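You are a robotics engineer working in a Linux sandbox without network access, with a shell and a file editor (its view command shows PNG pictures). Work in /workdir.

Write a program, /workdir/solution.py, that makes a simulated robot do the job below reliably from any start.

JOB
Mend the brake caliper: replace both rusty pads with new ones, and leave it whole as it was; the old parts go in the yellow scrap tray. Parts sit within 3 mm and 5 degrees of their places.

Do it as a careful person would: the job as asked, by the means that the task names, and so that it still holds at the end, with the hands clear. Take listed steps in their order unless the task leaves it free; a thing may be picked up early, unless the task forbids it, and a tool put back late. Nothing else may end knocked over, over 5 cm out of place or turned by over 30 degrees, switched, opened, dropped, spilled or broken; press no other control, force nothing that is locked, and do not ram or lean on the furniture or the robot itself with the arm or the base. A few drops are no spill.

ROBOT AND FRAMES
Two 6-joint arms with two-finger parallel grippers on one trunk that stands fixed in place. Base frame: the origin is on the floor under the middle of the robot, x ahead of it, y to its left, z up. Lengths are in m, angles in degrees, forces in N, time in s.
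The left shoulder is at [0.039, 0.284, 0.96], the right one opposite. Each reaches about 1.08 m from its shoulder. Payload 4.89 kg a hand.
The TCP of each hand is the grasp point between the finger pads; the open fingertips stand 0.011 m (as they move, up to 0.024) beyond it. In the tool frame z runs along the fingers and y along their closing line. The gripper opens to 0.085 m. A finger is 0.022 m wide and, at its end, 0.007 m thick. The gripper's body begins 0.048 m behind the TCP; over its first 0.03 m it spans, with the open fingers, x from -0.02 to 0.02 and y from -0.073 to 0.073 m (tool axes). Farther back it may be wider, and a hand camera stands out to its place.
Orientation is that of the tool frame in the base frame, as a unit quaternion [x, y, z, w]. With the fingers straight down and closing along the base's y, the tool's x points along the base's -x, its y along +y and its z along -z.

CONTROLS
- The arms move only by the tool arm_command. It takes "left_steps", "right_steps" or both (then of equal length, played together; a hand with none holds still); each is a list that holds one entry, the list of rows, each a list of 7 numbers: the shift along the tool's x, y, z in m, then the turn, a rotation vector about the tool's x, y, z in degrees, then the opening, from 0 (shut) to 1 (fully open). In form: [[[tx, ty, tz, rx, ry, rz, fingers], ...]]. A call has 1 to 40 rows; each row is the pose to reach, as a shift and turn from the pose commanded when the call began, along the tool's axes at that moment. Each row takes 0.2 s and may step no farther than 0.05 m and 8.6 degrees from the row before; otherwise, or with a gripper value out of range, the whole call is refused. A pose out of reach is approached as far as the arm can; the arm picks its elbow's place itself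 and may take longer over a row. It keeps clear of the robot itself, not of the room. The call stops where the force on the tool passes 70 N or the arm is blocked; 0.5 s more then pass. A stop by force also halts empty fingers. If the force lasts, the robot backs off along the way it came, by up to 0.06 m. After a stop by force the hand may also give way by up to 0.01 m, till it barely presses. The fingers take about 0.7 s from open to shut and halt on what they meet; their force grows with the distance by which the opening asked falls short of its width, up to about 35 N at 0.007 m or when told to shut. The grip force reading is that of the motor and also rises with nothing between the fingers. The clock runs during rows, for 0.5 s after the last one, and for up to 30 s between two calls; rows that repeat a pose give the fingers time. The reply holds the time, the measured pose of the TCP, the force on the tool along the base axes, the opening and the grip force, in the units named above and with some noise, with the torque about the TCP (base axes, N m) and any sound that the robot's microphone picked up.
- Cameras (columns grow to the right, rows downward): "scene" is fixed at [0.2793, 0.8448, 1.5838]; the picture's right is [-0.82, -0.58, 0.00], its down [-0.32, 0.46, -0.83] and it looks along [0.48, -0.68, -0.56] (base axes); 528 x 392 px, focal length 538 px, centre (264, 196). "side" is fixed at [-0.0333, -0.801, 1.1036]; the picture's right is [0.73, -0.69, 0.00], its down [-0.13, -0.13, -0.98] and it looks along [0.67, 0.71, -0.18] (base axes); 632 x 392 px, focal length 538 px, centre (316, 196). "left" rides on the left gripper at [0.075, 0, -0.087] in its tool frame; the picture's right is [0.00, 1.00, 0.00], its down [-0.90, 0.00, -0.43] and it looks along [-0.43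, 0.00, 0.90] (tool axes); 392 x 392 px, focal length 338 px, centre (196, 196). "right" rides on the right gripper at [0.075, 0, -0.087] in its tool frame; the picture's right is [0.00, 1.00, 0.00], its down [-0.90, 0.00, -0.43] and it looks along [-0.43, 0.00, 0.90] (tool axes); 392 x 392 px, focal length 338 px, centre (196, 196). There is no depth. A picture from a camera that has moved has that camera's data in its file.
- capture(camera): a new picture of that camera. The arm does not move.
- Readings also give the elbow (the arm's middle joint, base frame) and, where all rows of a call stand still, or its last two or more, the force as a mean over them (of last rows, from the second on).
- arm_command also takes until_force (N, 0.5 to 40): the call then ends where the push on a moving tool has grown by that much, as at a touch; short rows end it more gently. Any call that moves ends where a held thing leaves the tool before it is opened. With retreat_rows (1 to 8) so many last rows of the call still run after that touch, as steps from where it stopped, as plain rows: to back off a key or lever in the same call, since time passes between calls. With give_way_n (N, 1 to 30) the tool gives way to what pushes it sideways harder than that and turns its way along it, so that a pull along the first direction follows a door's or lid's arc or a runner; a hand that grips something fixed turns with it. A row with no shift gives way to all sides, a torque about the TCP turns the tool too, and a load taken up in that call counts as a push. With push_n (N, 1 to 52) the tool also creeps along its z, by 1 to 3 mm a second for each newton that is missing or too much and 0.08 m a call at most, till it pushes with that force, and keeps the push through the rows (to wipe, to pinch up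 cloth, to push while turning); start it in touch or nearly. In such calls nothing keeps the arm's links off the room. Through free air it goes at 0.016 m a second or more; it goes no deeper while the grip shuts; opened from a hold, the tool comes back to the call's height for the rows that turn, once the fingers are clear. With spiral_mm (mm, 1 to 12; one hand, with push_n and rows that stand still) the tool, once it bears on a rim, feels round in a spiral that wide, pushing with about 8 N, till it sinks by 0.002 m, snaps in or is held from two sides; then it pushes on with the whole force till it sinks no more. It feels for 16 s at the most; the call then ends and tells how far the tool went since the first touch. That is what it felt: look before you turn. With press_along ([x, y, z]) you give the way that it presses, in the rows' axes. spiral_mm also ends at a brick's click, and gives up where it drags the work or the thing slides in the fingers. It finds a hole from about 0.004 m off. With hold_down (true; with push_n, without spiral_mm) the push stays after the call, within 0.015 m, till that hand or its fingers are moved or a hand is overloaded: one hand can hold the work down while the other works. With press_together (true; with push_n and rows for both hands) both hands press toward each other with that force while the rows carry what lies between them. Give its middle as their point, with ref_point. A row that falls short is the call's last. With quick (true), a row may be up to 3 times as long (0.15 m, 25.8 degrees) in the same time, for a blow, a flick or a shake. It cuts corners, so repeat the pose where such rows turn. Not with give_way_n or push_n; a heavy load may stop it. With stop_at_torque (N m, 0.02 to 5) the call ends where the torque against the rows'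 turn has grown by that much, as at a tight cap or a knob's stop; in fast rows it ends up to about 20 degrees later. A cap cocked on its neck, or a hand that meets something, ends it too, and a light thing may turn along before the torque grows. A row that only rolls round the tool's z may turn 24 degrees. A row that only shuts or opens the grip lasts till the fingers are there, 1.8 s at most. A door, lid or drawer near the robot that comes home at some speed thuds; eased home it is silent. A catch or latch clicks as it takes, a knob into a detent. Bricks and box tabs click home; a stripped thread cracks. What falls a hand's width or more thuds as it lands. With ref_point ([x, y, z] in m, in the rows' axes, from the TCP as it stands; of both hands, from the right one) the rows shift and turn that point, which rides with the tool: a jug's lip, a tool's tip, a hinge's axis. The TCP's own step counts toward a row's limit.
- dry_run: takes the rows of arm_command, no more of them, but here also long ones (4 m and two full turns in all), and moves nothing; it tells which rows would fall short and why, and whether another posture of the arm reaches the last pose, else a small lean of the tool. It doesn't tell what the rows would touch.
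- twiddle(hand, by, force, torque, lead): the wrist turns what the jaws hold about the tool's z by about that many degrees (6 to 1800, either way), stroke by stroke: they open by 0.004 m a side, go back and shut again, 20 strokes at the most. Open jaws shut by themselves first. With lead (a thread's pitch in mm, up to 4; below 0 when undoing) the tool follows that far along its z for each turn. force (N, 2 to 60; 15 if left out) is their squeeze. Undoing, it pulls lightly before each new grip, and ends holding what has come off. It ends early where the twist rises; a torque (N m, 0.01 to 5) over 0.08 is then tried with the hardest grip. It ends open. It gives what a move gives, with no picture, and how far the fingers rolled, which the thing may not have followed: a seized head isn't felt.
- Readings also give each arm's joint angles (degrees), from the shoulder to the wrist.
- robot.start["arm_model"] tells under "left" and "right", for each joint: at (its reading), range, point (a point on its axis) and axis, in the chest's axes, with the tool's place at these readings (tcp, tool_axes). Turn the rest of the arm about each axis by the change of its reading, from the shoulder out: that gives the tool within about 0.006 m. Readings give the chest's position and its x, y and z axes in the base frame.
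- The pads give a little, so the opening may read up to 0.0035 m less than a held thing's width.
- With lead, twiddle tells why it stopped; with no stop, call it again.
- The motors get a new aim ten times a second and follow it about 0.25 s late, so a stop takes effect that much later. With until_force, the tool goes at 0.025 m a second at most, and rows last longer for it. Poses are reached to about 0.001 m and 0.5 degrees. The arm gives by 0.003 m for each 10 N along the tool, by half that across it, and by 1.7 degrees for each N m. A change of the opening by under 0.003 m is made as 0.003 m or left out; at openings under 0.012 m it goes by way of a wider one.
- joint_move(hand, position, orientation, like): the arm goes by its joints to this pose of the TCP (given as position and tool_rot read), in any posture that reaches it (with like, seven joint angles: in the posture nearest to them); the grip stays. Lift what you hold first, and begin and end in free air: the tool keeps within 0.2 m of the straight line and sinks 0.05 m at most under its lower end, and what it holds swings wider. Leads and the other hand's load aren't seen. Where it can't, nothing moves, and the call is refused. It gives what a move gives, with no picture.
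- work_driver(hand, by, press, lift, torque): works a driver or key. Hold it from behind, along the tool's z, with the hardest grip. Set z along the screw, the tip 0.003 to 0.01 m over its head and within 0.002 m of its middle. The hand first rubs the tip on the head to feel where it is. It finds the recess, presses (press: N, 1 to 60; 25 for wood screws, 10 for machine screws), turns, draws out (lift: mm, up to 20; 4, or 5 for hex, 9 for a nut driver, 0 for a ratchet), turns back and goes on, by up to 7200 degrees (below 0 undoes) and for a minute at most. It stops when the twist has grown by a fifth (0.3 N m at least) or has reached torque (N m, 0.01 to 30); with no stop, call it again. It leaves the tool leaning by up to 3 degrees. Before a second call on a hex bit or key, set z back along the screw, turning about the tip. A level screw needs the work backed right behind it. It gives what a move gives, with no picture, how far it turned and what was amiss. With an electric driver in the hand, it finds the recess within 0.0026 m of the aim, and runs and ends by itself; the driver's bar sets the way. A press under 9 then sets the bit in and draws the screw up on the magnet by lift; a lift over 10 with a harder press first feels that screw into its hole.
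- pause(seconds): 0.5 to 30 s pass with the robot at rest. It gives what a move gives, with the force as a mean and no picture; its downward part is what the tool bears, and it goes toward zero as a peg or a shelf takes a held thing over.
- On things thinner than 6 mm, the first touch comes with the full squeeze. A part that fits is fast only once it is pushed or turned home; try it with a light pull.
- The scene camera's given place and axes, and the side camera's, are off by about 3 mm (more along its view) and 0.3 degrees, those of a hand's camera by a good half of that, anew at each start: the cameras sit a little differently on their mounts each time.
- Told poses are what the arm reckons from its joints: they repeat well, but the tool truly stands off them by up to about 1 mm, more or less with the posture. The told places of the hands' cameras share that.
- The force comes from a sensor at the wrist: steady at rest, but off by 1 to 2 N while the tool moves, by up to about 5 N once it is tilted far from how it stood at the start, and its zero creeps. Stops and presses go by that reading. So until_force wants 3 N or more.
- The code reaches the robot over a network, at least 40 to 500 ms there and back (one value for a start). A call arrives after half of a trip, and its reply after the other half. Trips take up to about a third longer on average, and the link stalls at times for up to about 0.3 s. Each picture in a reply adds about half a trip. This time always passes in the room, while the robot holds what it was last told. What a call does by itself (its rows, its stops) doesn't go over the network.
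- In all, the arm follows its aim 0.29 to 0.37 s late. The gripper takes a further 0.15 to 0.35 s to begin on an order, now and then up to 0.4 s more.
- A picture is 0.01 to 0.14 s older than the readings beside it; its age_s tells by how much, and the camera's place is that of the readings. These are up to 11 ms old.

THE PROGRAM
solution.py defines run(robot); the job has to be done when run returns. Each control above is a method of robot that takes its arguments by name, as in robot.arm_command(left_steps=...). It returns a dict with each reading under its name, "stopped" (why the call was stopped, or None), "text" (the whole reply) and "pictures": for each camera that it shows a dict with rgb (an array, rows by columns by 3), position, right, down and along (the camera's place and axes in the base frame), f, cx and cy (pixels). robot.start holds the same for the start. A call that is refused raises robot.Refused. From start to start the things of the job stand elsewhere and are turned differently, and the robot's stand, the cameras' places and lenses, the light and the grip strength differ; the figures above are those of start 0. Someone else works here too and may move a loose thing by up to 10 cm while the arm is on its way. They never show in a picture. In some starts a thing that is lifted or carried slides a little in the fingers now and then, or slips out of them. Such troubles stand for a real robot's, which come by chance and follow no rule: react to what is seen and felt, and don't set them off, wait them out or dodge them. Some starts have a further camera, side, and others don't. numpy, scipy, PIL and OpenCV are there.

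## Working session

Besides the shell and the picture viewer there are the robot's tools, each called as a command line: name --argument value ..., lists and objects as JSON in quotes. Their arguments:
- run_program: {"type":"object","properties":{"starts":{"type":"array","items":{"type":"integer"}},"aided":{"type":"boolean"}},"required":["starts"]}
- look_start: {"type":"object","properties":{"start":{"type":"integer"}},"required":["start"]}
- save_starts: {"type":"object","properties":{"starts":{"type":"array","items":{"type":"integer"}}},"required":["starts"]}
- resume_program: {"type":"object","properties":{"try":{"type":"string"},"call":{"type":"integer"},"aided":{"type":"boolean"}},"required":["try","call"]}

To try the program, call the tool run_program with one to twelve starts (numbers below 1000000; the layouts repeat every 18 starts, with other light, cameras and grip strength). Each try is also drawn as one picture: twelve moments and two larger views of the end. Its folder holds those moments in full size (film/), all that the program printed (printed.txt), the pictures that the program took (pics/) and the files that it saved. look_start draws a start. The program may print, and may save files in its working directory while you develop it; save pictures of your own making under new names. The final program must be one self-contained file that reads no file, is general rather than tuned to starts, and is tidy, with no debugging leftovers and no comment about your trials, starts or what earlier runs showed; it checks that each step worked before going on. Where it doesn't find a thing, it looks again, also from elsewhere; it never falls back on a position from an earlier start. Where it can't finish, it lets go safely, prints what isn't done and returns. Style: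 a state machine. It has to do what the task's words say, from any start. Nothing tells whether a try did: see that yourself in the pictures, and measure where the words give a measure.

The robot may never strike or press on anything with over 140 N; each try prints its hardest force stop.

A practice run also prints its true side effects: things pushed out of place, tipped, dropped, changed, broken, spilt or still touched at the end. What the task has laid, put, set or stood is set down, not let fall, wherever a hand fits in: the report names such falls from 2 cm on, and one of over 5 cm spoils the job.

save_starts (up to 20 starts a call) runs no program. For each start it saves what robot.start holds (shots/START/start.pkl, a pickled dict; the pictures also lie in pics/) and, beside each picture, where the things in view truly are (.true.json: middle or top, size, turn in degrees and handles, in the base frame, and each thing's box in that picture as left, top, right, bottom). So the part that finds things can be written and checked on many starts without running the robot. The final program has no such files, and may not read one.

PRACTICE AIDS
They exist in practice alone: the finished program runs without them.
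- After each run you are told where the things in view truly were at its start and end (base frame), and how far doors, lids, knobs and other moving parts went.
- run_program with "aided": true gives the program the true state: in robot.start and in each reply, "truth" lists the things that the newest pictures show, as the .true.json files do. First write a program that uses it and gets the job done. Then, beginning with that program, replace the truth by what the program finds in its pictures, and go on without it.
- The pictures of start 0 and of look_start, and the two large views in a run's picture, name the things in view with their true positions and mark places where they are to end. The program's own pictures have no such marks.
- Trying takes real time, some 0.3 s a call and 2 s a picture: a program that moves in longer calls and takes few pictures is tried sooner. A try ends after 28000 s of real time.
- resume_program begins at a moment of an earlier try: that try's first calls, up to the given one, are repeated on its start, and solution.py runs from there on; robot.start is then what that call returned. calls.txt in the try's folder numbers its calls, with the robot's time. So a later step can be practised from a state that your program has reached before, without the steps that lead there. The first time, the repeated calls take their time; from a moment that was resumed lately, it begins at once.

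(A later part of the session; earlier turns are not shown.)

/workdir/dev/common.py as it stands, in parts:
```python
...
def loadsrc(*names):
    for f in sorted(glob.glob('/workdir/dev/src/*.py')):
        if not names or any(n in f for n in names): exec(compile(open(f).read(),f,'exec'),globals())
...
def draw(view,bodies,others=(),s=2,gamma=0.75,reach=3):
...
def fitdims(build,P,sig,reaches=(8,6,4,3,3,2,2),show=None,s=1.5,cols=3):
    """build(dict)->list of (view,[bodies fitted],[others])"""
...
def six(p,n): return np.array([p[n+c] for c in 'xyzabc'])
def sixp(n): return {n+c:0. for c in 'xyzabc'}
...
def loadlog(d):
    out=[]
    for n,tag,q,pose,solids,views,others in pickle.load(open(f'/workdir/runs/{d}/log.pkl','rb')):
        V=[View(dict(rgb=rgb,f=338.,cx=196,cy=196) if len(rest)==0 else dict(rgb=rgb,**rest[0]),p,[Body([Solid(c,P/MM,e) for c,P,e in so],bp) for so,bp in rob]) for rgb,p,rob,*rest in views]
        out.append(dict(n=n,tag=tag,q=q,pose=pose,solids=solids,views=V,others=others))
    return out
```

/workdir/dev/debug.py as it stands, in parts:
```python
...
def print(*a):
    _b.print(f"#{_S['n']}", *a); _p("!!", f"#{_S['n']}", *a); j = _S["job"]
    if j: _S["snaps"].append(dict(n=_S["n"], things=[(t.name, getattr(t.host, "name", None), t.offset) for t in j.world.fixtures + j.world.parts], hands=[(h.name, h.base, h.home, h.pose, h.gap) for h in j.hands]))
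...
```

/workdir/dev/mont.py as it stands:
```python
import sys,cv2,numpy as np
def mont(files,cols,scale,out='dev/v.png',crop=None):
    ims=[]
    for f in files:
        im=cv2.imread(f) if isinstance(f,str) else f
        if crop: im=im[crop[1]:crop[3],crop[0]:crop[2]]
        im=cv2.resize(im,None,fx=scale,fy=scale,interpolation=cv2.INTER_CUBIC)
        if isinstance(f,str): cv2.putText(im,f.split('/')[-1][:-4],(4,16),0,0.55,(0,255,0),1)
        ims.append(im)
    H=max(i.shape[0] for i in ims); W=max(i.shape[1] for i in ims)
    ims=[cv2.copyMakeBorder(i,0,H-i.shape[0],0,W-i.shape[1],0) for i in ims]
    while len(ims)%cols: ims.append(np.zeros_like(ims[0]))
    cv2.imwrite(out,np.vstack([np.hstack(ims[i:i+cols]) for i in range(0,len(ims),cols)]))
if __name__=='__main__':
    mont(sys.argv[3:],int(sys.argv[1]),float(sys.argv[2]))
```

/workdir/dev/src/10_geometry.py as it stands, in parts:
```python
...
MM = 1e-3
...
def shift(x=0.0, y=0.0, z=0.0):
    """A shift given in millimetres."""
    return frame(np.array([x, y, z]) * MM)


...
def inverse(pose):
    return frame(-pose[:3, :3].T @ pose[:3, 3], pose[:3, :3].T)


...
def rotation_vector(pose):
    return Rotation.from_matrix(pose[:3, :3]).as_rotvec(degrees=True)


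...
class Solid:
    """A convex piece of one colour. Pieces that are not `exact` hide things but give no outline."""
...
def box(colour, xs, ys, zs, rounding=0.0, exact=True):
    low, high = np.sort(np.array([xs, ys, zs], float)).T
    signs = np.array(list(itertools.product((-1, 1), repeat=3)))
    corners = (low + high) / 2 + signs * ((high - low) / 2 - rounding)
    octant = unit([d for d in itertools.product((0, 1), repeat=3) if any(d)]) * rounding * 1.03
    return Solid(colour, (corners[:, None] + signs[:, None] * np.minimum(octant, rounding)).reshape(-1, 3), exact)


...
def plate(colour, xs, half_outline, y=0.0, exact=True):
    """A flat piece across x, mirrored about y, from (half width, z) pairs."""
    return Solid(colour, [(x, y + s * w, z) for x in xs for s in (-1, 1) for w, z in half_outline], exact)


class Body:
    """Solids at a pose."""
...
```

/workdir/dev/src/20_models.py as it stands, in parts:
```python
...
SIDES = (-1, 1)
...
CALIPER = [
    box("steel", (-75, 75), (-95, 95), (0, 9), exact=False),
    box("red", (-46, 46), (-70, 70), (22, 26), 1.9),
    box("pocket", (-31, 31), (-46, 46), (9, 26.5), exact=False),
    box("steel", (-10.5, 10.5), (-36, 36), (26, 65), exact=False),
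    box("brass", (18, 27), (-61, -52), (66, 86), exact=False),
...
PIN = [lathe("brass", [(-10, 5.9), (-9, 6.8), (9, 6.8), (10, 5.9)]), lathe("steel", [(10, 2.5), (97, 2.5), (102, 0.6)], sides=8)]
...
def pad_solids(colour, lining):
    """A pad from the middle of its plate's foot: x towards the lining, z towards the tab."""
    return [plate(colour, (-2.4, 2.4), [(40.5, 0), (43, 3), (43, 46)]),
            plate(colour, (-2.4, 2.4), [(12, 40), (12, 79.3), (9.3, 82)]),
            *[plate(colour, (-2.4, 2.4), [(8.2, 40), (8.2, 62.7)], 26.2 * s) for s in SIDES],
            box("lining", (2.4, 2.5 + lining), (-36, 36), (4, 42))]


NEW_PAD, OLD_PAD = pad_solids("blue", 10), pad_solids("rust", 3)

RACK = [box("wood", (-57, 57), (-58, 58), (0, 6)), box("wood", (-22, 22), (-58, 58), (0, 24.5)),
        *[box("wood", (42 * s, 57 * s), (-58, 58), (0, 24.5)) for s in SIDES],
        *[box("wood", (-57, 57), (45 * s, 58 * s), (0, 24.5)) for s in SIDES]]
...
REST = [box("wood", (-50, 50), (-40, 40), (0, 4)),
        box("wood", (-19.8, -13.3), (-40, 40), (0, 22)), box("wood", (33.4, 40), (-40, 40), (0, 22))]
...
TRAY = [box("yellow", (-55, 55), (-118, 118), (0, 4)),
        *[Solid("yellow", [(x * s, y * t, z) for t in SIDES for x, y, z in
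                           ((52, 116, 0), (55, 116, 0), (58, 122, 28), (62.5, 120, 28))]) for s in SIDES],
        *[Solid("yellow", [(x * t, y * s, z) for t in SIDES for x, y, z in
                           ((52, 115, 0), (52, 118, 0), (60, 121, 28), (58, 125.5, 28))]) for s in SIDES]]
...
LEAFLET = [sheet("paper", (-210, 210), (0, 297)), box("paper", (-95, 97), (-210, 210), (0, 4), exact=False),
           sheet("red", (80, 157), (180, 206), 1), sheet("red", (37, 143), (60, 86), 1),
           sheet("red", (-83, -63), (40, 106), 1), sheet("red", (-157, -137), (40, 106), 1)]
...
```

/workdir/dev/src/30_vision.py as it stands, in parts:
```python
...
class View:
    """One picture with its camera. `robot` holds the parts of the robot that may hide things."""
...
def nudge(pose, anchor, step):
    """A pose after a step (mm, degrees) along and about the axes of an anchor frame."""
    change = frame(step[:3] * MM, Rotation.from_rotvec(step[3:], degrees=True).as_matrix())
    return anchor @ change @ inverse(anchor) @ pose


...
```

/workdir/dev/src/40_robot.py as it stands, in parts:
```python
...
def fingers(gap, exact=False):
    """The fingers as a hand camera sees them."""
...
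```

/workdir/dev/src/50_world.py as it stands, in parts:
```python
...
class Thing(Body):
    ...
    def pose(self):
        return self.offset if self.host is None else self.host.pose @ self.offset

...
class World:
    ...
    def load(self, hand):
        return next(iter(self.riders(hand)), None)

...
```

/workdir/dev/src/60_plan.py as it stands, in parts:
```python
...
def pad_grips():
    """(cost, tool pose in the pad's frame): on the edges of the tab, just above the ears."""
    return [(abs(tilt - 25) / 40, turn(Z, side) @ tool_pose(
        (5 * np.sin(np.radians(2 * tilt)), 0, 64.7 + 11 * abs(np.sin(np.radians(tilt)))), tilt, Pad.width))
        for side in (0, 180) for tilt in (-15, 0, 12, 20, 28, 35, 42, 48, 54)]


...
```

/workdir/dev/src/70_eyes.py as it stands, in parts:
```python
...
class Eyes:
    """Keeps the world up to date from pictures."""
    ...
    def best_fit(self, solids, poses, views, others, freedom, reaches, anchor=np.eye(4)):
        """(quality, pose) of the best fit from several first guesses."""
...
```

```bash
cd /workdir && cat > dev/lg.sh <<'EOF'
# usage: lg.sh run from to
awk -v a=$2 -v b=$3 '{ if (match($0,/#[0-9]+/)) n=substr($0,RSTART+1,RLENGTH-1)+0; if (n>=a && n<=b) print }' /workdir/runs/$1/log.txt | sed -E "s/stopped in row ([0-9]+) \([a-z]+ hand\): the force on the tool changed.*/STOP\1/; s/'until_force': /uf/; s/  +/ /g; s/\[ /[/g" | cut -c1-${4:-150}
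EOF
bash dev/lg.sh 010_start22 22 100; echo; bash dev/lg.sh 010_start9 160 232
```

```text
 #23 57s r {uf10} F[0.1 -0.3 1.1] gap 28.3 
 #24 see caliper q0.80 err [0.7 -0.3 -0.8] yaw 72.7/73 tilt 0.1/0
 #24 see pin q0.72 err [0.9 -0.2 -1.2] yaw 72.7/73 tilt 0.1/90 in caliper [-52.3 -26.1 80. ] [0. -0. -0.]
 #25 60s r {uf8} F[0.3 -0.5 1.3] gap 28.3 
 #27 64s r {uf40} F[9. 12.7 1. ] gap 14.0 
 #28 66s r {uf40} F[0.6 -0.3 0.9] gap 14.0 
 #29 69s r {uf40} F[0.6 -0.1 0.6] gap 14.0 
 #30 75s r {} F[-0.1 -0.3 1.2] gap 0.0 stopped in row 18 (right hand): the held thing left the tool; the comm
!! #30 draw_pin: the pin slipped out of the fingers
 #43 see caliper q0.70 err [0.3 0.4 -0.7] yaw 73.0/73 tilt 0.1/0
 #43 see tray q0.84 
 #43 see pad rack q0.66 
 #43 see leaflet q0.38 err [9.8 6.3 0. ] yaw 88.0/95 tilt 0.0/0
 #43 see pin rest q0.82 
 #43 see pin q0.45 err [92.6 2.4 5.1] yaw 143.9/145 tilt 2.9/87
 stock [('pin', '0.73/308'), ('pin', '0.77/503'), ('rusty pad', '0.73/987'), ('rusty pad', '0.79/1261'), ('new pad', '0.84/4349'), ('new pad', '0.86/4
== #43 draw_pin
 plan pin right tip [-2.5 0. -1. ] t30 cost 0.0 3.8
 #46 121s r {uf10} F[0.1 -0.5 1. ] gap 27.6 
 #47 see caliper q0.65 err [-0.3 0.2 -2. ] yaw 73.3/73 tilt 0.1/0
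 #49 128s l {uf10} F[0.9 -0.4 0.5] gap 0.0 
 #50 see caliper q0.63 err [0.3 0.1 -2.5] yaw 73.4/73 tilt 0.1/0
 #52 132s l {uf5} F[0.9 0. 2.5] gap 0.0 STOP7
 #53 134s l {'push_n': 30, 'hold_down': True} F[-6. 1.7 29.4] gap 0.0 
 #54 see caliper q0.64 err [0.3 0.2 -2.7] yaw 73.4/73 tilt 0.2/0
 #56 140s r {uf10} F[-0.1 -0.2 1.1] gap 27.6 
 #57 see caliper q0.80 err [0.8 -0.5 -0.8] yaw 73.0/73 tilt 0.1/0
 #57 see pin q0.67 err [1.5 -0.5 -1.3] yaw 73.0/73 tilt 0.1/90 in caliper [-52.1 26.1 80. ] [0. -0. 0.]
 #58 143s r {uf8} F[0.1 -0.4 1.5] gap 27.6 
 #60 147s r {uf40} F[7.7 16.3 1. ] gap 14.0 
 #61 150s r {uf40} F[-0.1 0. 1.4] gap 14.0 
 #62 153s r {uf40} F[0.7 -0.2 0.7] gap 14.0 
 #63 162s r {uf10} F[-0.5 -1.3 1.5] gap 14.0 STOP23
!! #64 draw_pin: the arm met something on its way
 #68 hand pin q0.71 tip [-2.5 0. -1.7] t30.0 err [0.5 -0.7 -0.9] yaw 86.8/87 tilt 2.1/88
 #73 see caliper q0.66 err [0.1 -1.1 -0.9] yaw 72.8/73 tilt 0.1/0
 #73 see tray q0.94 err [-1.4 -0.9 -1.8] yaw -90.2/90 tilt 0.0/0
 #73 see pad rack q0.72 
 #73 see leaflet q0.45 err [9.8 6.3 0. ] yaw 88.0/95 tilt 0.0/0
 #73 see pin rest q0.53 
 stock [('pin', '0.84/308'), ('rusty pad', '0.80/2052'), ('rusty pad', '0.76/1524'), ('new pad', '0.85/3416'), ('new pad', '0.73/1425')]
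== #73 draw_pin
 #76 194s r {uf10} F[0.7 0.1 1.4] gap 14.0 
 #77 hand pin q0.64 tip [-2.5 0. -2.3] t30.0 err [0.7 -0.3 -0.4] yaw 90.0/90 tilt 2.9/87
 #78 200s r {uf3} F[0.2 -0.7 2.2] gap 14.0 STOP18
 release at [0. 0. -0.1]
 #81 see pin q0.69 err [0.4 -2.1 -0. ] yaw 90.3/90 tilt 2.9/87
== #81 scrap_pad
 plan rusty pad right tip [5. 0. 72.1] t42 cost 0.0 0.4
 #83 see caliper q0.86 err [0.3 -0.4 -0.8] yaw 73.1/73 tilt 0.1/0
 #83 see rusty pad q0.71 err [-0.2 0. -1.1] yaw 73.1/-107 tilt 0.2/0 in caliper [-24. -0. 26.2] [-0.1 0.2 0. ]
 #84 210s r {uf8} F[0.7 -0.7 2.7] gap 38.4 
 #86 216s r {uf15} F[0.2 -0.8 -0.4] gap 24.1 
 #88 226s r {uf10} F[0.2 -0.5 0.3] gap 24.1 
 #89 hand rusty pad q0.91 tip [4.1 0.2 72.3] t42.2 err [1.3 -0.2 -1.2] yaw -89.8/90 tilt 75.1/75
 #89 see tray q0.92 err [0.2 -0.8 -1. ] yaw -90.0/90 tilt 0.0/0
 #90 230s r {uf5} F[0.4 -0.1 0.8] gap 24.1 
 #91 232s r {uf25} F[0.7 -1.5 3.6] gap 24.1 
 release at [4. -0.5 0.7]
 #94 see rusty pad q0.89 err [2.2 -0. -0.3] yaw 58.9/90 tilt 90.4/90 in tray [-40.5 47.8 8.6] [0.1 90.4 0.2]
== #94 scrap_pad
 plan rusty pad right tip [-5. 0. 72.1] t42 cost 0.0 0.4
 #96 see caliper q0.83 err [0.3 -0.6 -0.4] yaw 73.2/73 tilt 0.2/0
 #96 see rusty pad q0.77 err [-0.5 0.2 -0.6] yaw -106.7/73 tilt 1.0/0 in caliper [24. -0. 26.2] [-1.7 -0.2 -179.9]
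 #97 247s r {uf8} F[0.2 0. 1.7] gap 38.4 
 #99 252s r {uf15} F[0.3 -0.8 -0.9] gap 24.1 

 #160 417s l {uf5} F[0. -0.9 1.3] gap 0.0 STOP8
 #161 420s l {'push_n': 30, 'hold_down': True} F[-5.2 0.5 30.1] gap 0.0 
 #162 hand pin q0.74 tip [-2.5 -0. -7.7] t30.0 err [0.9 0. 0.1] yaw -5.7/-5 tilt 0.1/90
 #162 see caliper q0.41 err [-1.3 -2.1 0.9] yaw -9.2/-6 tilt 0.3/0
 #164 426s r {uf7} F[-3.3 -0.4 -1.4] gap 13.6 
 #165 430s r {uf40} F[-23. -2.3 1.3] gap 5.3 
 #166 432s r {uf12} F[1.3 2.3 0.2] gap 4.7 STOP11
 release at [5.8 1.4 0.3]
 #169 see caliper q0.69 err [1.1 -0.1 -0. ] yaw -6.6/-7 tilt 0.2/0
 #169 see pin q0.00 FAILED err [36.2 0.5 -0.6] yaw -6.6/-7 tilt 0.2/90 in caliper [-53. 26. 80.] [-0. -0. 0.]
!! #169 push_pin: the pin isn't where it should be
 #182 see caliper q0.61 err [-0.1 0.6 0.6] yaw -6.9/-7 tilt 0.2/0
 #182 see tray q0.49 err [-1.4 -1.5 -1.5] yaw 179.8/0 tilt 0.1/0
 #182 see pad rack q0.87 
 #182 see leaflet q0.60 
 #182 see pin rest q0.92 
 #182 see pin q0.10 err [166.6 -186.6 -64.9] yaw -156.1/-7 tilt 2.6/90 in caliper [-87.1 25.9 80.1] [0. -0. 0.]
 stock [('pin', '0.82/362'), ('pin', '0.84/489'), ('rusty pad', '0.51/4612'), ('rusty pad', '0.79/8339'), ('new pad', '0.70/1769'), ('new pad', '0.63/
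== #182 push_pin
 plan pin right tip [-2.5 0. -7. ] t30 cost 0.0 0.0
 #185 479s r {uf10} F[0.2 0.6 -0.9] gap 27.9 
 #186 see caliper q0.64 err [-1.3 1.1 -0.9] yaw -6.1/-7 tilt 0.3/0
 #188 488s l {uf10} F[0. -0.2 0.5] gap 0.0 
 #189 see caliper q0.60 err [-0.6 0.8 -1.4] yaw -6.1/-7 tilt 0.4/0
 #191 492s l {uf5} F[0.1 -0.4 1.1] gap 0.0 STOP7
 #192 495s l {'push_n': 30, 'hold_down': True} F[-5.3 0.6 30. ] gap 0.0 
 #193 see caliper q0.51 err [-0.4 0.6 -1.7] yaw -6.2/-7 tilt 0.4/0
 #194 501s r {uf10} F[0.7 -0.2 -1.5] gap 27.9 
 #195 see caliper q0.61 err [1.1 -0.1 -0.1] yaw -6.5/-7 tilt 0.3/0
 #195 see pin q0.29 err [1.9 0.2 -0.6] yaw -6.5/-7 tilt 0.3/90 in caliper [-87.1 25.8 79.9] [-0. 0. -0.]
 #196 504s r {uf8} F[0.7 0.2 -0.7] gap 27.9 
 #198 508s r {uf40} F[-21.3 -0.5 0.5] gap 13.6 
 #199 510s r {uf12} F[-0.3 -0.3 -0.5] gap 13.3 STOP9
 release at [2.1 0.3 -1.3]
 #202 see caliper q0.77 err [-0.4 -0.2 0.9] yaw -6.4/-7 tilt 0.3/0
 #202 see pin q0.00 FAILED err [3.4 -0.5 0.2] yaw -6.3/-7 tilt 0.3/91 in caliper [-52.9 25.9 79.8] [-0. 0. -0.]
!! #202 push_pin: the pin isn't where it should be
 #215 see caliper q0.37 err [-2.1 1.7 0.7] yaw -6.3/-7 tilt 0.3/0
 #215 see tray q0.47 err [-1.6 -1.4 -1.6] yaw 179.9/0 tilt 0.1/0
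 #215 see pad rack q0.79 
 #215 see leaflet q0.60 
 #215 see pin rest q0.89 
 #215 see pin q0.22 err [235.7 -171.2 -63.9] yaw -167.6/-7 tilt 3.0/91 in caliper [-56. 26. 80.] [0. 0. -0.]
 stock [('pin', '0.82/366'), ('pin', '0.86/493'), ('rusty pad', '0.51/4633'), ('rusty pad', '0.80/8367'), ('new pad', '0.70/1720'), ('new pad', '0.63/
== #215 push_pin
 plan pin right tip [-2.5 0. -7. ] t30 cost 0.0 0.0
 #218 555s r {uf10} F[0.9 0.3 -1.6] gap 28.5 
 #219 see caliper q0.52 err [-1.8 0.7 -0.7] yaw -6.4/-7 tilt 0.1/0
 #221 564s l {uf10} F[-0.3 -0.4 0.3] gap 0.0 
 #222 see caliper q0.46 err [-0.9 1. -1.3] yaw -6.2/-7 tilt 0.2/0
 #224 568s l {uf5} F[0.2 -0.4 1.1] gap 0.0 STOP7
 #225 570s l {'push_n': 30, 'hold_down': True} F[-5.3 1.1 31.3] gap 0.0 
 #226 see caliper q0.45 err [-0.1 0.6 -1.7] yaw -6.4/-7 tilt 0.2/0
 #228 576s r {uf10} F[0.5 -0.6 -1.9] gap 28.5 
 #229 see caliper q0.63 err [0.6 -0.5 -0.1] yaw -6.9/-7 tilt 0.3/0
 #229 see pin q0.50 err [1.1 -0.4 -0.4] yaw -6.9/-6 tilt 0.3/90 in caliper [-56.6 26.1 80. ] [0. 0. 0.]
 #230 579s r {uf8} F[0.1 -0.4 -1.2] gap 28.5 
 #232 582s r {uf40} F[-2.4 0.2 -0.2] gap 13.6 
```

```bash
cd /workdir && cat > dev/fr.py <<'EOF'
import re,sys,glob,numpy as np
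for d in sorted(glob.glob(f'runs/{sys.argv[1]}_*'),key=lambda d:int(d.split('start')[1])):
    L=open(d+'/log.txt').read().split('\n'); st=None; out=[]; prev=''
    for l in L:
        if l.startswith('=='): st=l.split()[-1]
        m=re.search(r"until_force': (\d+)\} F\[(.*?)\] gap ([\d.]+) ?(\w*)",l)
        if m and m[1]=='40' and "': 40" not in prev:
            F=np.array(m[2].split(),float); out.append(f"{st[:2]}{np.hypot(F[0],F[1]):.0f}"+(f"(gap{m[3]})" if float(m[3])<12.5 else '')+('S' if m[4] else ''))
        m=re.search(r"hand (.*) q([\d.]+) (FAILED )?tip \[(.*?)\] t([\d.]+) err \[(.*?)\]",l)
        if m and m[1]!='pin':
            t=np.array(m[4].split(),float)
            if t[2]>74: out.append(f"[{m[1][0]}pad z{t[2]:.0f} t{m[5]}]")
        if m and m[1]=='pin':
            e=np.array(m[6].split(),float)
            if abs(e[0]-1)>2 or abs(e[2]+1)>2: out.append(f"[pin e{e[0]:.0f},{e[2]:.0f}]")
        prev=l
    print(d[9:],' '.join(out))
EOF
python3 dev/fr.py 010; bash dev/lg.sh 010_start17 100 135 130
```

```text
start3 dr19 dr16 pu18 pu12 pu14 pu13
start5 dr19 dr13 pu22 pu26 pu14
start9 dr16 dr19 pu18 pu23(gap5.3) pu21 pu2 pu1 pu2 pu3 pu2 pu5 pu4
start10 dr16 dr14 pu18 pu16
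start11 dr12 dr12 [npad z76 t28.5] pu13 [pin e-0,3] [pin e-0,3] [pin e0,3] pu19 pu13
start12 dr16 dr14 pu20 pu17 pu3
start13 dr14 [pin e-1,0] [pin e-2,1] dr17 pu15 pu6 pu18
start14 dr10 dr12 pu16 pu21 pu11
start15 dr13 dr14 pu18 pu21
start16 dr16 dr10 pu20 pu8 pu16
start17 dr21 dr15 pu18 pu17 pu8 pu6
start22 dr16 dr18
 #100 267s l {uf10} F[-1.2 2.4 -4.3] gap 24.0 
 #101 hand new pad q0.65 tip [-2.2 -0.4 71.3] t39.3 err [-1.1 -0.3 -0.7] yaw 164.2/-16 tilt 4.5/0
 #101 see caliper q0.79 err [-0.6 -0.3 -0.4] yaw -15.9/-16 tilt 0.2/0
 #103 274s l {uf7} F[1.7 0.9 -7.5] gap 24.0 STOP18
 #105 hand new pad q0.63 tip [-1.3 -0.2 71.5] t42.2 err [-1.2 -0.4 -0.8] yaw 164.1/-16 tilt 3.4/3
 #107 282s l {uf7} F[-1.7 2.7 -1.6] gap 24.0 STOP5
 #109 hand new pad q0.69 tip [-4.7 -0.2 70.7] t35.5 err [-0.8 -0.1 -0.5] yaw 164.0/-16 tilt 6.7/6
 #111 289s l {uf7} F[-1.5 2. -1.7] gap 24.0 STOP10
 #113 hand new pad q0.67 tip [-2.6 -0.4 71.3] t40.7 err [-0.6 -0. -1. ] yaw 163.9/-16 tilt 5.6/1
!! #113 fit_pad: the pad catches on its way in
 #120 hand new pad q0.68 tip [-4.2 -0.3 71.3] t36.6 err [-1. 0.8 -1.8] yaw 164.2/-16 tilt 1.5/1
 #120 see caliper q0.66 err [-1.2 0.4 -0.5] yaw -16.1/-16 tilt 0.2/0
 #120 see tray q0.44 err [-0.5 1.8 -1. ] yaw -0.2/0 tilt 0.1/0
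 #120 see pad rack q0.71 
 #120 see leaflet q0.29 err [-5. 14. 0.] yaw 0.0/2 tilt 0.0/0
 #120 see pin rest q0.77 
 stock [('pin', '0.91/416'), ('pin', '0.91/371'), ('rusty pad', '0.58/2285'), ('rusty pad', '0.79/5848'), ('new pad', '0.79/621')]
== #120 fit_pad
 #123 312s l {uf10} F[-1.2 2. -4.9] gap 24.0 
 #124 hand new pad q0.65 tip [-2.1 -0.5 71.1] t41.6 err [-1. 0.4 -1. ] yaw 163.8/-16 tilt 5.6/0
 #124 see caliper q0.79 err [-0.8 -0.2 -0.3] yaw -16.0/-16 tilt 0.2/0
 #125 315s l {uf10} F[-1.4 2.2 -4.6] gap 24.0 
 #126 hand new pad q0.63 tip [-5. -0.3 71. ] t35.5 err [-0.6 0.5 -1.1] yaw 163.6/-16 tilt 5.9/5
 #126 see caliper q0.71 err [-0.6 -0.1 -0.5] yaw -15.9/-16 tilt 0.2/0
 #127 318s l {uf10} F[-1. 2. -4.6] gap 24.0 
 #128 hand new pad q0.66 tip [-2.5 -0.3 71.5] t40.8 err [-0.3 0.6 -0.6] yaw 164.4/-16 tilt 5.2/1
 #128 see caliper q0.78 err [-1. -0.2 -0.6] yaw -15.9/-16 tilt 0.2/0
 #130 326s l {uf7} F[0.9 1.4 -4. ] gap 24.0 STOP19
 #132 hand new pad q0.61 tip [-4.7 -0.2 71. ] t37.4 err [-1. 0.1 -0.7] yaw 164.2/-16 tilt 3.3/3
 #134 336s l {uf7} F[-1.4 2.1 -1.6] gap 24.0 STOP21
 release at [-1.7 0.1 0. ]
```

```bash
cd /workdir && grep -h -B1 "caliper isn't" runs/010_*/log.txt | grep see | cut -c1-100; cat >> dev/common.py <<'EOF'
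MODELS=lambda: {"caliper":CALIPER,"tray":TRAY,"pad rack":RACK,"leaflet":LEAFLET,"pin rest":REST,"pin":PIN,"rusty pad":OLD_PAD,"new pad":NEW_PAD}
def entry(d,n,tag):
    e=[e for e in loadlog(d) if e['n']==n and e['tag']==tag][-1]; M=MODELS()
    e['O']=[Body(M[k],p) for k,p in e['others']]; e['S']=[Solid(c,P/MM,x) for c,P,x in e['solids']]; return e
EOF
cat > dev/t.py <<'EOF'
exec(open('dev/common.py').read()); loadsrc()
ims=[]
for d,n in (('010_start3',217),('010_start12',209),('010_start13',200),('010_start17',232),('010_start9',162),('010_start9',226)):
    e=entry(d,n,'caliper'); pose=e['pose']
    if pose is None: pose=[x for x in loadlog(d) if x['tag']=='caliper' and x['n']<n][-1]['pose']
    ims.append(draw(e['views'][0],[Body(CALIPER,pose)],e['O'],s=1.1))
mont(ims,3,1)
EOF
python3 dev/t.py
```

```text
 #209 see caliper q0.00 FAILED err [-3.2  0.6  0.2] yaw -7.3/-8 tilt 0.4/0
 #200 see caliper q0.00 FAILED err [ 1.7  0.3 -0.3] yaw 117.6/117 tilt 0.2/0
 #232 see caliper q0.00 FAILED err [-0.9  1.1  1. ] yaw -15.5/-15 tilt 0.2/0
 #217 see caliper q0.00 FAILED err [-2.8  0.1 -1.8] yaw -2.9/-3 tilt 0.2/0
```

View /workdir/dev/v.png

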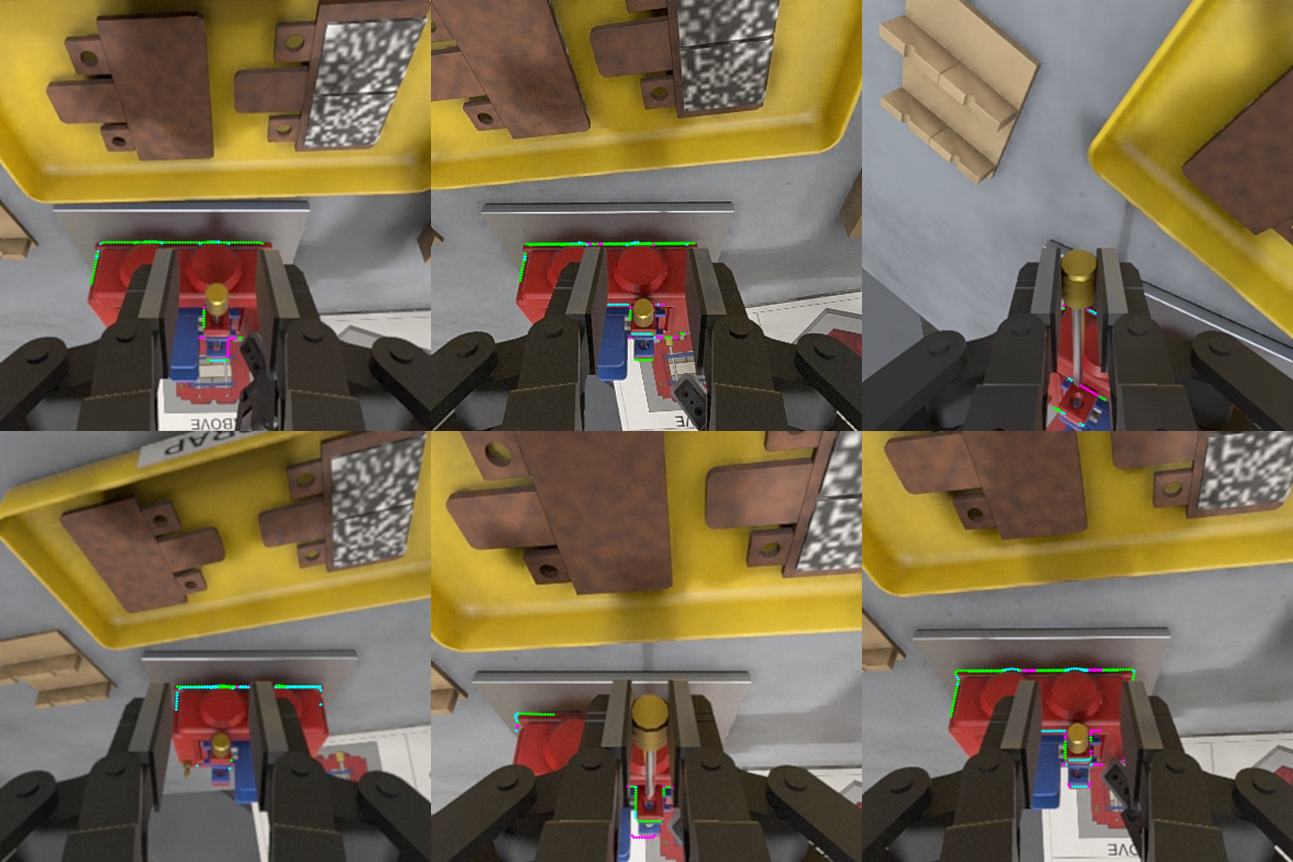

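```bash
cd /workdir && cat > dev/t.py <<'EOF'
exec(open('dev/common.py').read()); loadsrc()
ims=[]
for d,n in (('010_start17',101),('010_start17',126),('009_start2',87)):
    e=entry(d,n,'hand new pad'); v=e['views'][0]; v.robot=v.robot[:2]
    ims.append(draw(v,[Body(NEW_PAD,e['pose'])],e['O'],s=1.6)[:560,100:530]); 
mont(ims,3,1)
EOF
python3 dev/t.py
```

```text
(no output)
```

View /workdir/dev/v.png

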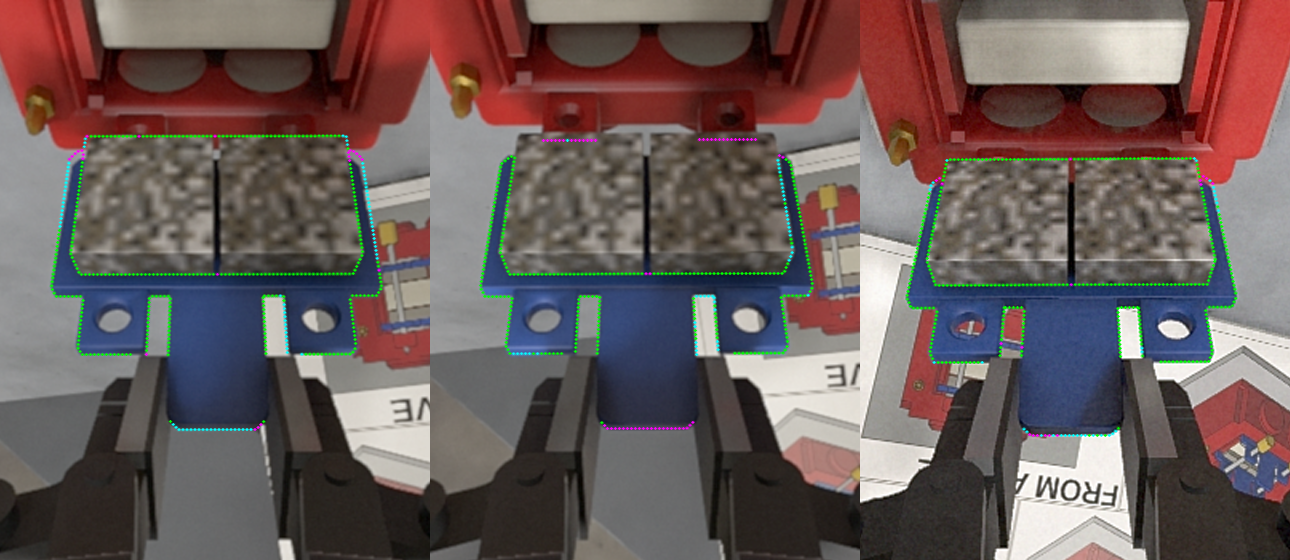

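```bash
cd /workdir && cat > dev/t.py <<'EOF'
exec(open('dev/common.py').read()); loadsrc()
import re
E=[]
for d in ['010_start%d'%i for i in (3,5,9,10,12,13,14,15,16,17,22)]:
    L=loadlog(d); M=MODELS(); txt=open(f'runs/{d}/log.txt').read()
    plans=[(m.start(),m) for m in re.finditer(r'plan new pad (\w+) tip \[(.*?)\] t(\d+)',txt)]
    for pos,m in plans:
        n=int(re.search(r'#(\d+) hand new pad',txt[pos:])[1]); e=[e for e in L if e['n']==n and e['tag']=='hand new pad'][0]
        tip=np.array(m[2].split(),float); g=min(pad_grips(),key=lambda g:np.abs((g[1]@shift(z=24.2))[:3,3]/MM-tip).sum()+abs(np.degrees(np.arccos(-g[1][2,2]))-int(m[3])))[1]
        v=e['views'][0]; v.robot=v.robot[:2]; E.append((v,v.robot[0].pose@inverse(g),[Body(M[k],p) for k,p in e['others']]))
pickle.dump([(v.rgb,v.pose,v.robot[0].pose,p,[(list(MODELS().values()).index(o.solids),o.pose) for o in O]) for v,p,O in E],open('dev/inhand.pkl','wb'))
E=E[::2][:5]+E[1::2][:3]+E[18:20]
def pad(p):
    t=p['t']; return [plate('blue',(-t,t),[(p['w0'],p['z0']),(p['w'],3),(p['w'],p['h'])]),plate('blue',(-t,t),[(p['tw'],40),(p['tw'],79.3),(9.3,p['th'])]),*[plate('blue',(-t,t),[(p['ew'],40),(p['ew'],p['eh'])],p['ey']*s) for s in SIDES],box('lining',(t,p['lt']),(-p['lw'],p['lw']),(p['l0'],p['l1']))]
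P=dict(t=2.4,w0=40.5,z0=0,w=43,h=46,tw=12,th=82,ew=8.2,eh=62.7,ey=26.2,lt=12.5,lw=36,l0=4,l1=42)
for i in range(len(E)): P.update(sixp(f'p{i}'))
def build(p):
    S=pad(p); return [(v,[Body(S,nudge(T,T@shift(z=72),six(p,f'p{i}')))],O) for i,(v,T,O) in enumerate(E)]
import io,contextlib
with contextlib.redirect_stdout(io.StringIO()): R=fitdims(build,P,lambda k: 3 if k[0]!='p' else {'x':0.7,'y':0.3,'z':0.7,'a':0.5,'b':0.3,'c':0.5}[k[-1]],reaches=(6,4,3,2),show=[0,5],s=1.5,cols=2)
print({k:round(float(v),1) for k,v in R.items() if k[0]!='p'}); np.set_printoptions(precision=1,suppress=True)
for i in range(len(E)): print(six(R,f'p{i}'))
EOF
time python3 dev/t.py
```

```text
{'t': 2.1, 'w0': 40.1, 'z0': 0.9, 'w': 42.9, 'h': 46.3, 'tw': 11.9, 'th': 82.0, 'ew': 8.1, 'eh': 63.1, 'ey': 26.3, 'lt': 12.0, 'lw': 36.4, 'l0': 1.5, 'l1': 42.1}
[-0.8  0.1 -1.  -0.   0.1 -0.2]
[ 0.  -0.1 -0.3  0.   0.   0.2]
[ 0.7  0.1 -0.6 -0.1 -0.2 -0.3]
[ 0.2 -0.   0.7  0.1 -0.1  0.2]
[-0.2  0.   0.3  0.1  0.   0. ]
[-0.1  0.   0.1  0.2  0.1  0. ]
[-0.3  0.   0.1 -0.3 -0.   0.1]
[ 0.   0.1  0.5  0.1 -0.1  0.1]
[-0.3  0.  -0.2  0.  -0.  -0.4]
[ 0.2 -0.1  0.4  0.1 -0.1 -0. ]
real	0m9.440s
user	0m8.707s
sys	0m1.200s
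```

```bash
cd /workdir && python3 - <<'EOF'
s=open('dev/src/20_models.py').read()
a=s.index("    return [plate(colour, (-2.4, 2.4), [(40.5"); b=s.index("NEW_PAD, OLD_PAD")
s=s[:a]+'''    return [plate(colour, (-2.2, 2.2), [(40.2, 0.6), (43, 3), (43, 46.3)]),
            plate(colour, (-2.2, 2.2), [(12, 40), (12, 79.3), (9.3, 82)]),
            *[plate(colour, (-2.2, 2.2), [(8.1, 40), (8.1, 63)], 26.2 * s) for s in SIDES],
            box("lining", (2.2, 2.2 + lining), (-36.4, 36.4), (1.5, 42.1))]


'''+s[b:]
open('dev/src/20_models.py','w').write(s)
EOF
cat > dev/t.py <<'EOF'
exec(open('dev/common.py').read()); loadsrc(); np.set_printoptions(precision=1,suppress=True,linewidth=200)
M=list(MODELS().values()); ey=Eyes(None,None); pivot=shift(z=75)
for fr in ((4,0.7,5,1,8,1),(1,0.3,5,0.5,2,0.5)):
  R=[]
  for rgb,vp,tool,T,O in pickle.load(open('dev/inhand.pkl','rb')):
    v=View(dict(rgb=rgb,f=338.,cx=196,cy=196),vp,[Body(fingers(24),tool)])
    q,p=ey.best_fit(NEW_PAD,[T],[v],[Body(M[k],o) for k,o in O],fr,(16,8,4,2),pivot); D=inverse(T)@p
    R.append([q*100,*(D[:3,3]/MM),rotation_vector(D)[1]])
  print(np.array(R).T)
EOF
time python3 dev/t.py
```

```text
[[86.4 88.1 89.  92.3 83.4 89.6 93.8 86.7 96.  85.8 73.4 88.6 82.3 87.3 81.5 91.6 86.2 93.3 84.8 91.2 84.5 96.3]
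 [-1.2  0.1 -0.2  0.   0.7  0.4  0.5  0.1  0.1 -0.4 -0.4 -0.1 -1.8 -1.1 -0.8 -0.1 -0.6  0.2 -0.5  0.7 -1.4  0.7]
 [ 0.1  0.3 -0.  -0.3 -0.   0.1  0.1 -0.   0.1  0.2 -0.1 -0.4  0.2 -0.1  0.  -0.3  0.1  0.   0.1 -0.  -0.2  0.1]
 [-1.   0.2 -0.2  0.2 -0.7  0.6  0.8  0.5  0.4  0.3  0.2 -0.9 -0.3  0.4 -0.7  0.8  0.  -0.1 -0.3  0.5 -1.1  0. ]
 [ 0.2 -0.3  0.3 -0.4 -0.2 -0.5 -0.5  0.4 -0.3  0.7  0.3  0.3  0.8  0.2 -0.2 -0.3  0.8 -0.   0.2 -0.6  0.  -0.4]]
[[86.6 88.6 89.1 92.  83.8 89.5 94.1 87.5 96.1 86.5 69.9 88.7 82.1 88.1 80.9 93.7 86.6 93.2 86.2 90.8 82.3 96.1]
 [-1.2  0.2 -0.2  0.1  0.7  0.4  0.5  0.1  0.1 -0.4 -0.4 -0.2 -1.8 -1.1 -0.8 -0.  -0.6  0.2 -0.5  0.7 -1.5  0.7]
 [ 0.1  0.2 -0.  -0.2 -0.   0.1  0.1  0.   0.1  0.2 -0.1 -0.3  0.2 -0.1  0.1 -0.2  0.1  0.   0.1 -0.  -0.2  0.1]
 [-0.9  0.1 -0.3  0.2 -0.7  0.6  0.8  0.5  0.3  0.2  0.2 -0.8 -0.3  0.3 -0.5  0.8 -0.  -0.1 -0.2  0.5 -1.   0. ]
 [ 0.4 -0.2  0.2 -0.3 -0.3 -0.5 -0.4  0.2 -0.3  0.6  0.3  0.2  0.9  0.3  0.  -0.2  0.7 -0.1  0.3 -0.6  0.4 -0.4]]
real	0m3.685s
user	0m3.727s
sys	0m0.144s
```

```bash
cd /workdir && python3 - <<'EOF'
import pickle,glob
d=pickle.load(open(sorted(glob.glob('shots/*/start.pkl'))[0],'rb'))
m=d['arm_model']['right']; print(m['at'],m['range'])
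EOF
cat runs/010_start22/calls.txt | sed -n 28,31p; ls runs/010_start22/pics | tr '\n' ' ' | cut -c1-600; python3 dev/mont.py 4 0.82 $(ls runs/010_start22/pics/0{3,4}*.png | head -4)
```

```text
[10.1, 1.08, 0.0, 98.65, 99.72, 89.95, 10.1] [[-170.0, 170.0], [-95.0, 112.0], [0.0, 0.0], [2.0, 164.0], [-66.0, 273.0], [-170.0, 170.0], [-175.0, 175.0]]
28 66.5 s arm_command
29 68.9 s arm_command
30 75.3 s arm_command
31 77.3 s arm_command
000_left.json 000_left.png 000_right.json 000_right.png 000_scene.json 000_scene.png 000_side.json 000_side.png 003_right.json 003_right.png 006_right.json 006_right.png 010_left.json 010_left.png 012_left.json 012_left.png 018_right.json 018_right.png 022_right.json 022_right.png 027_right.json 027_right.png 031_right.json 031_right.png 047_right.json 047_right.png 049_right.json 049_right.png 054_left.json 054_left.png 057_left.json 057_left.png 063_right.json 063_right.png 067_right.json 067_right.png 071_right.json 071_right.png 075_right.json 075_right.png 089_right.json 089_right.png 092
```

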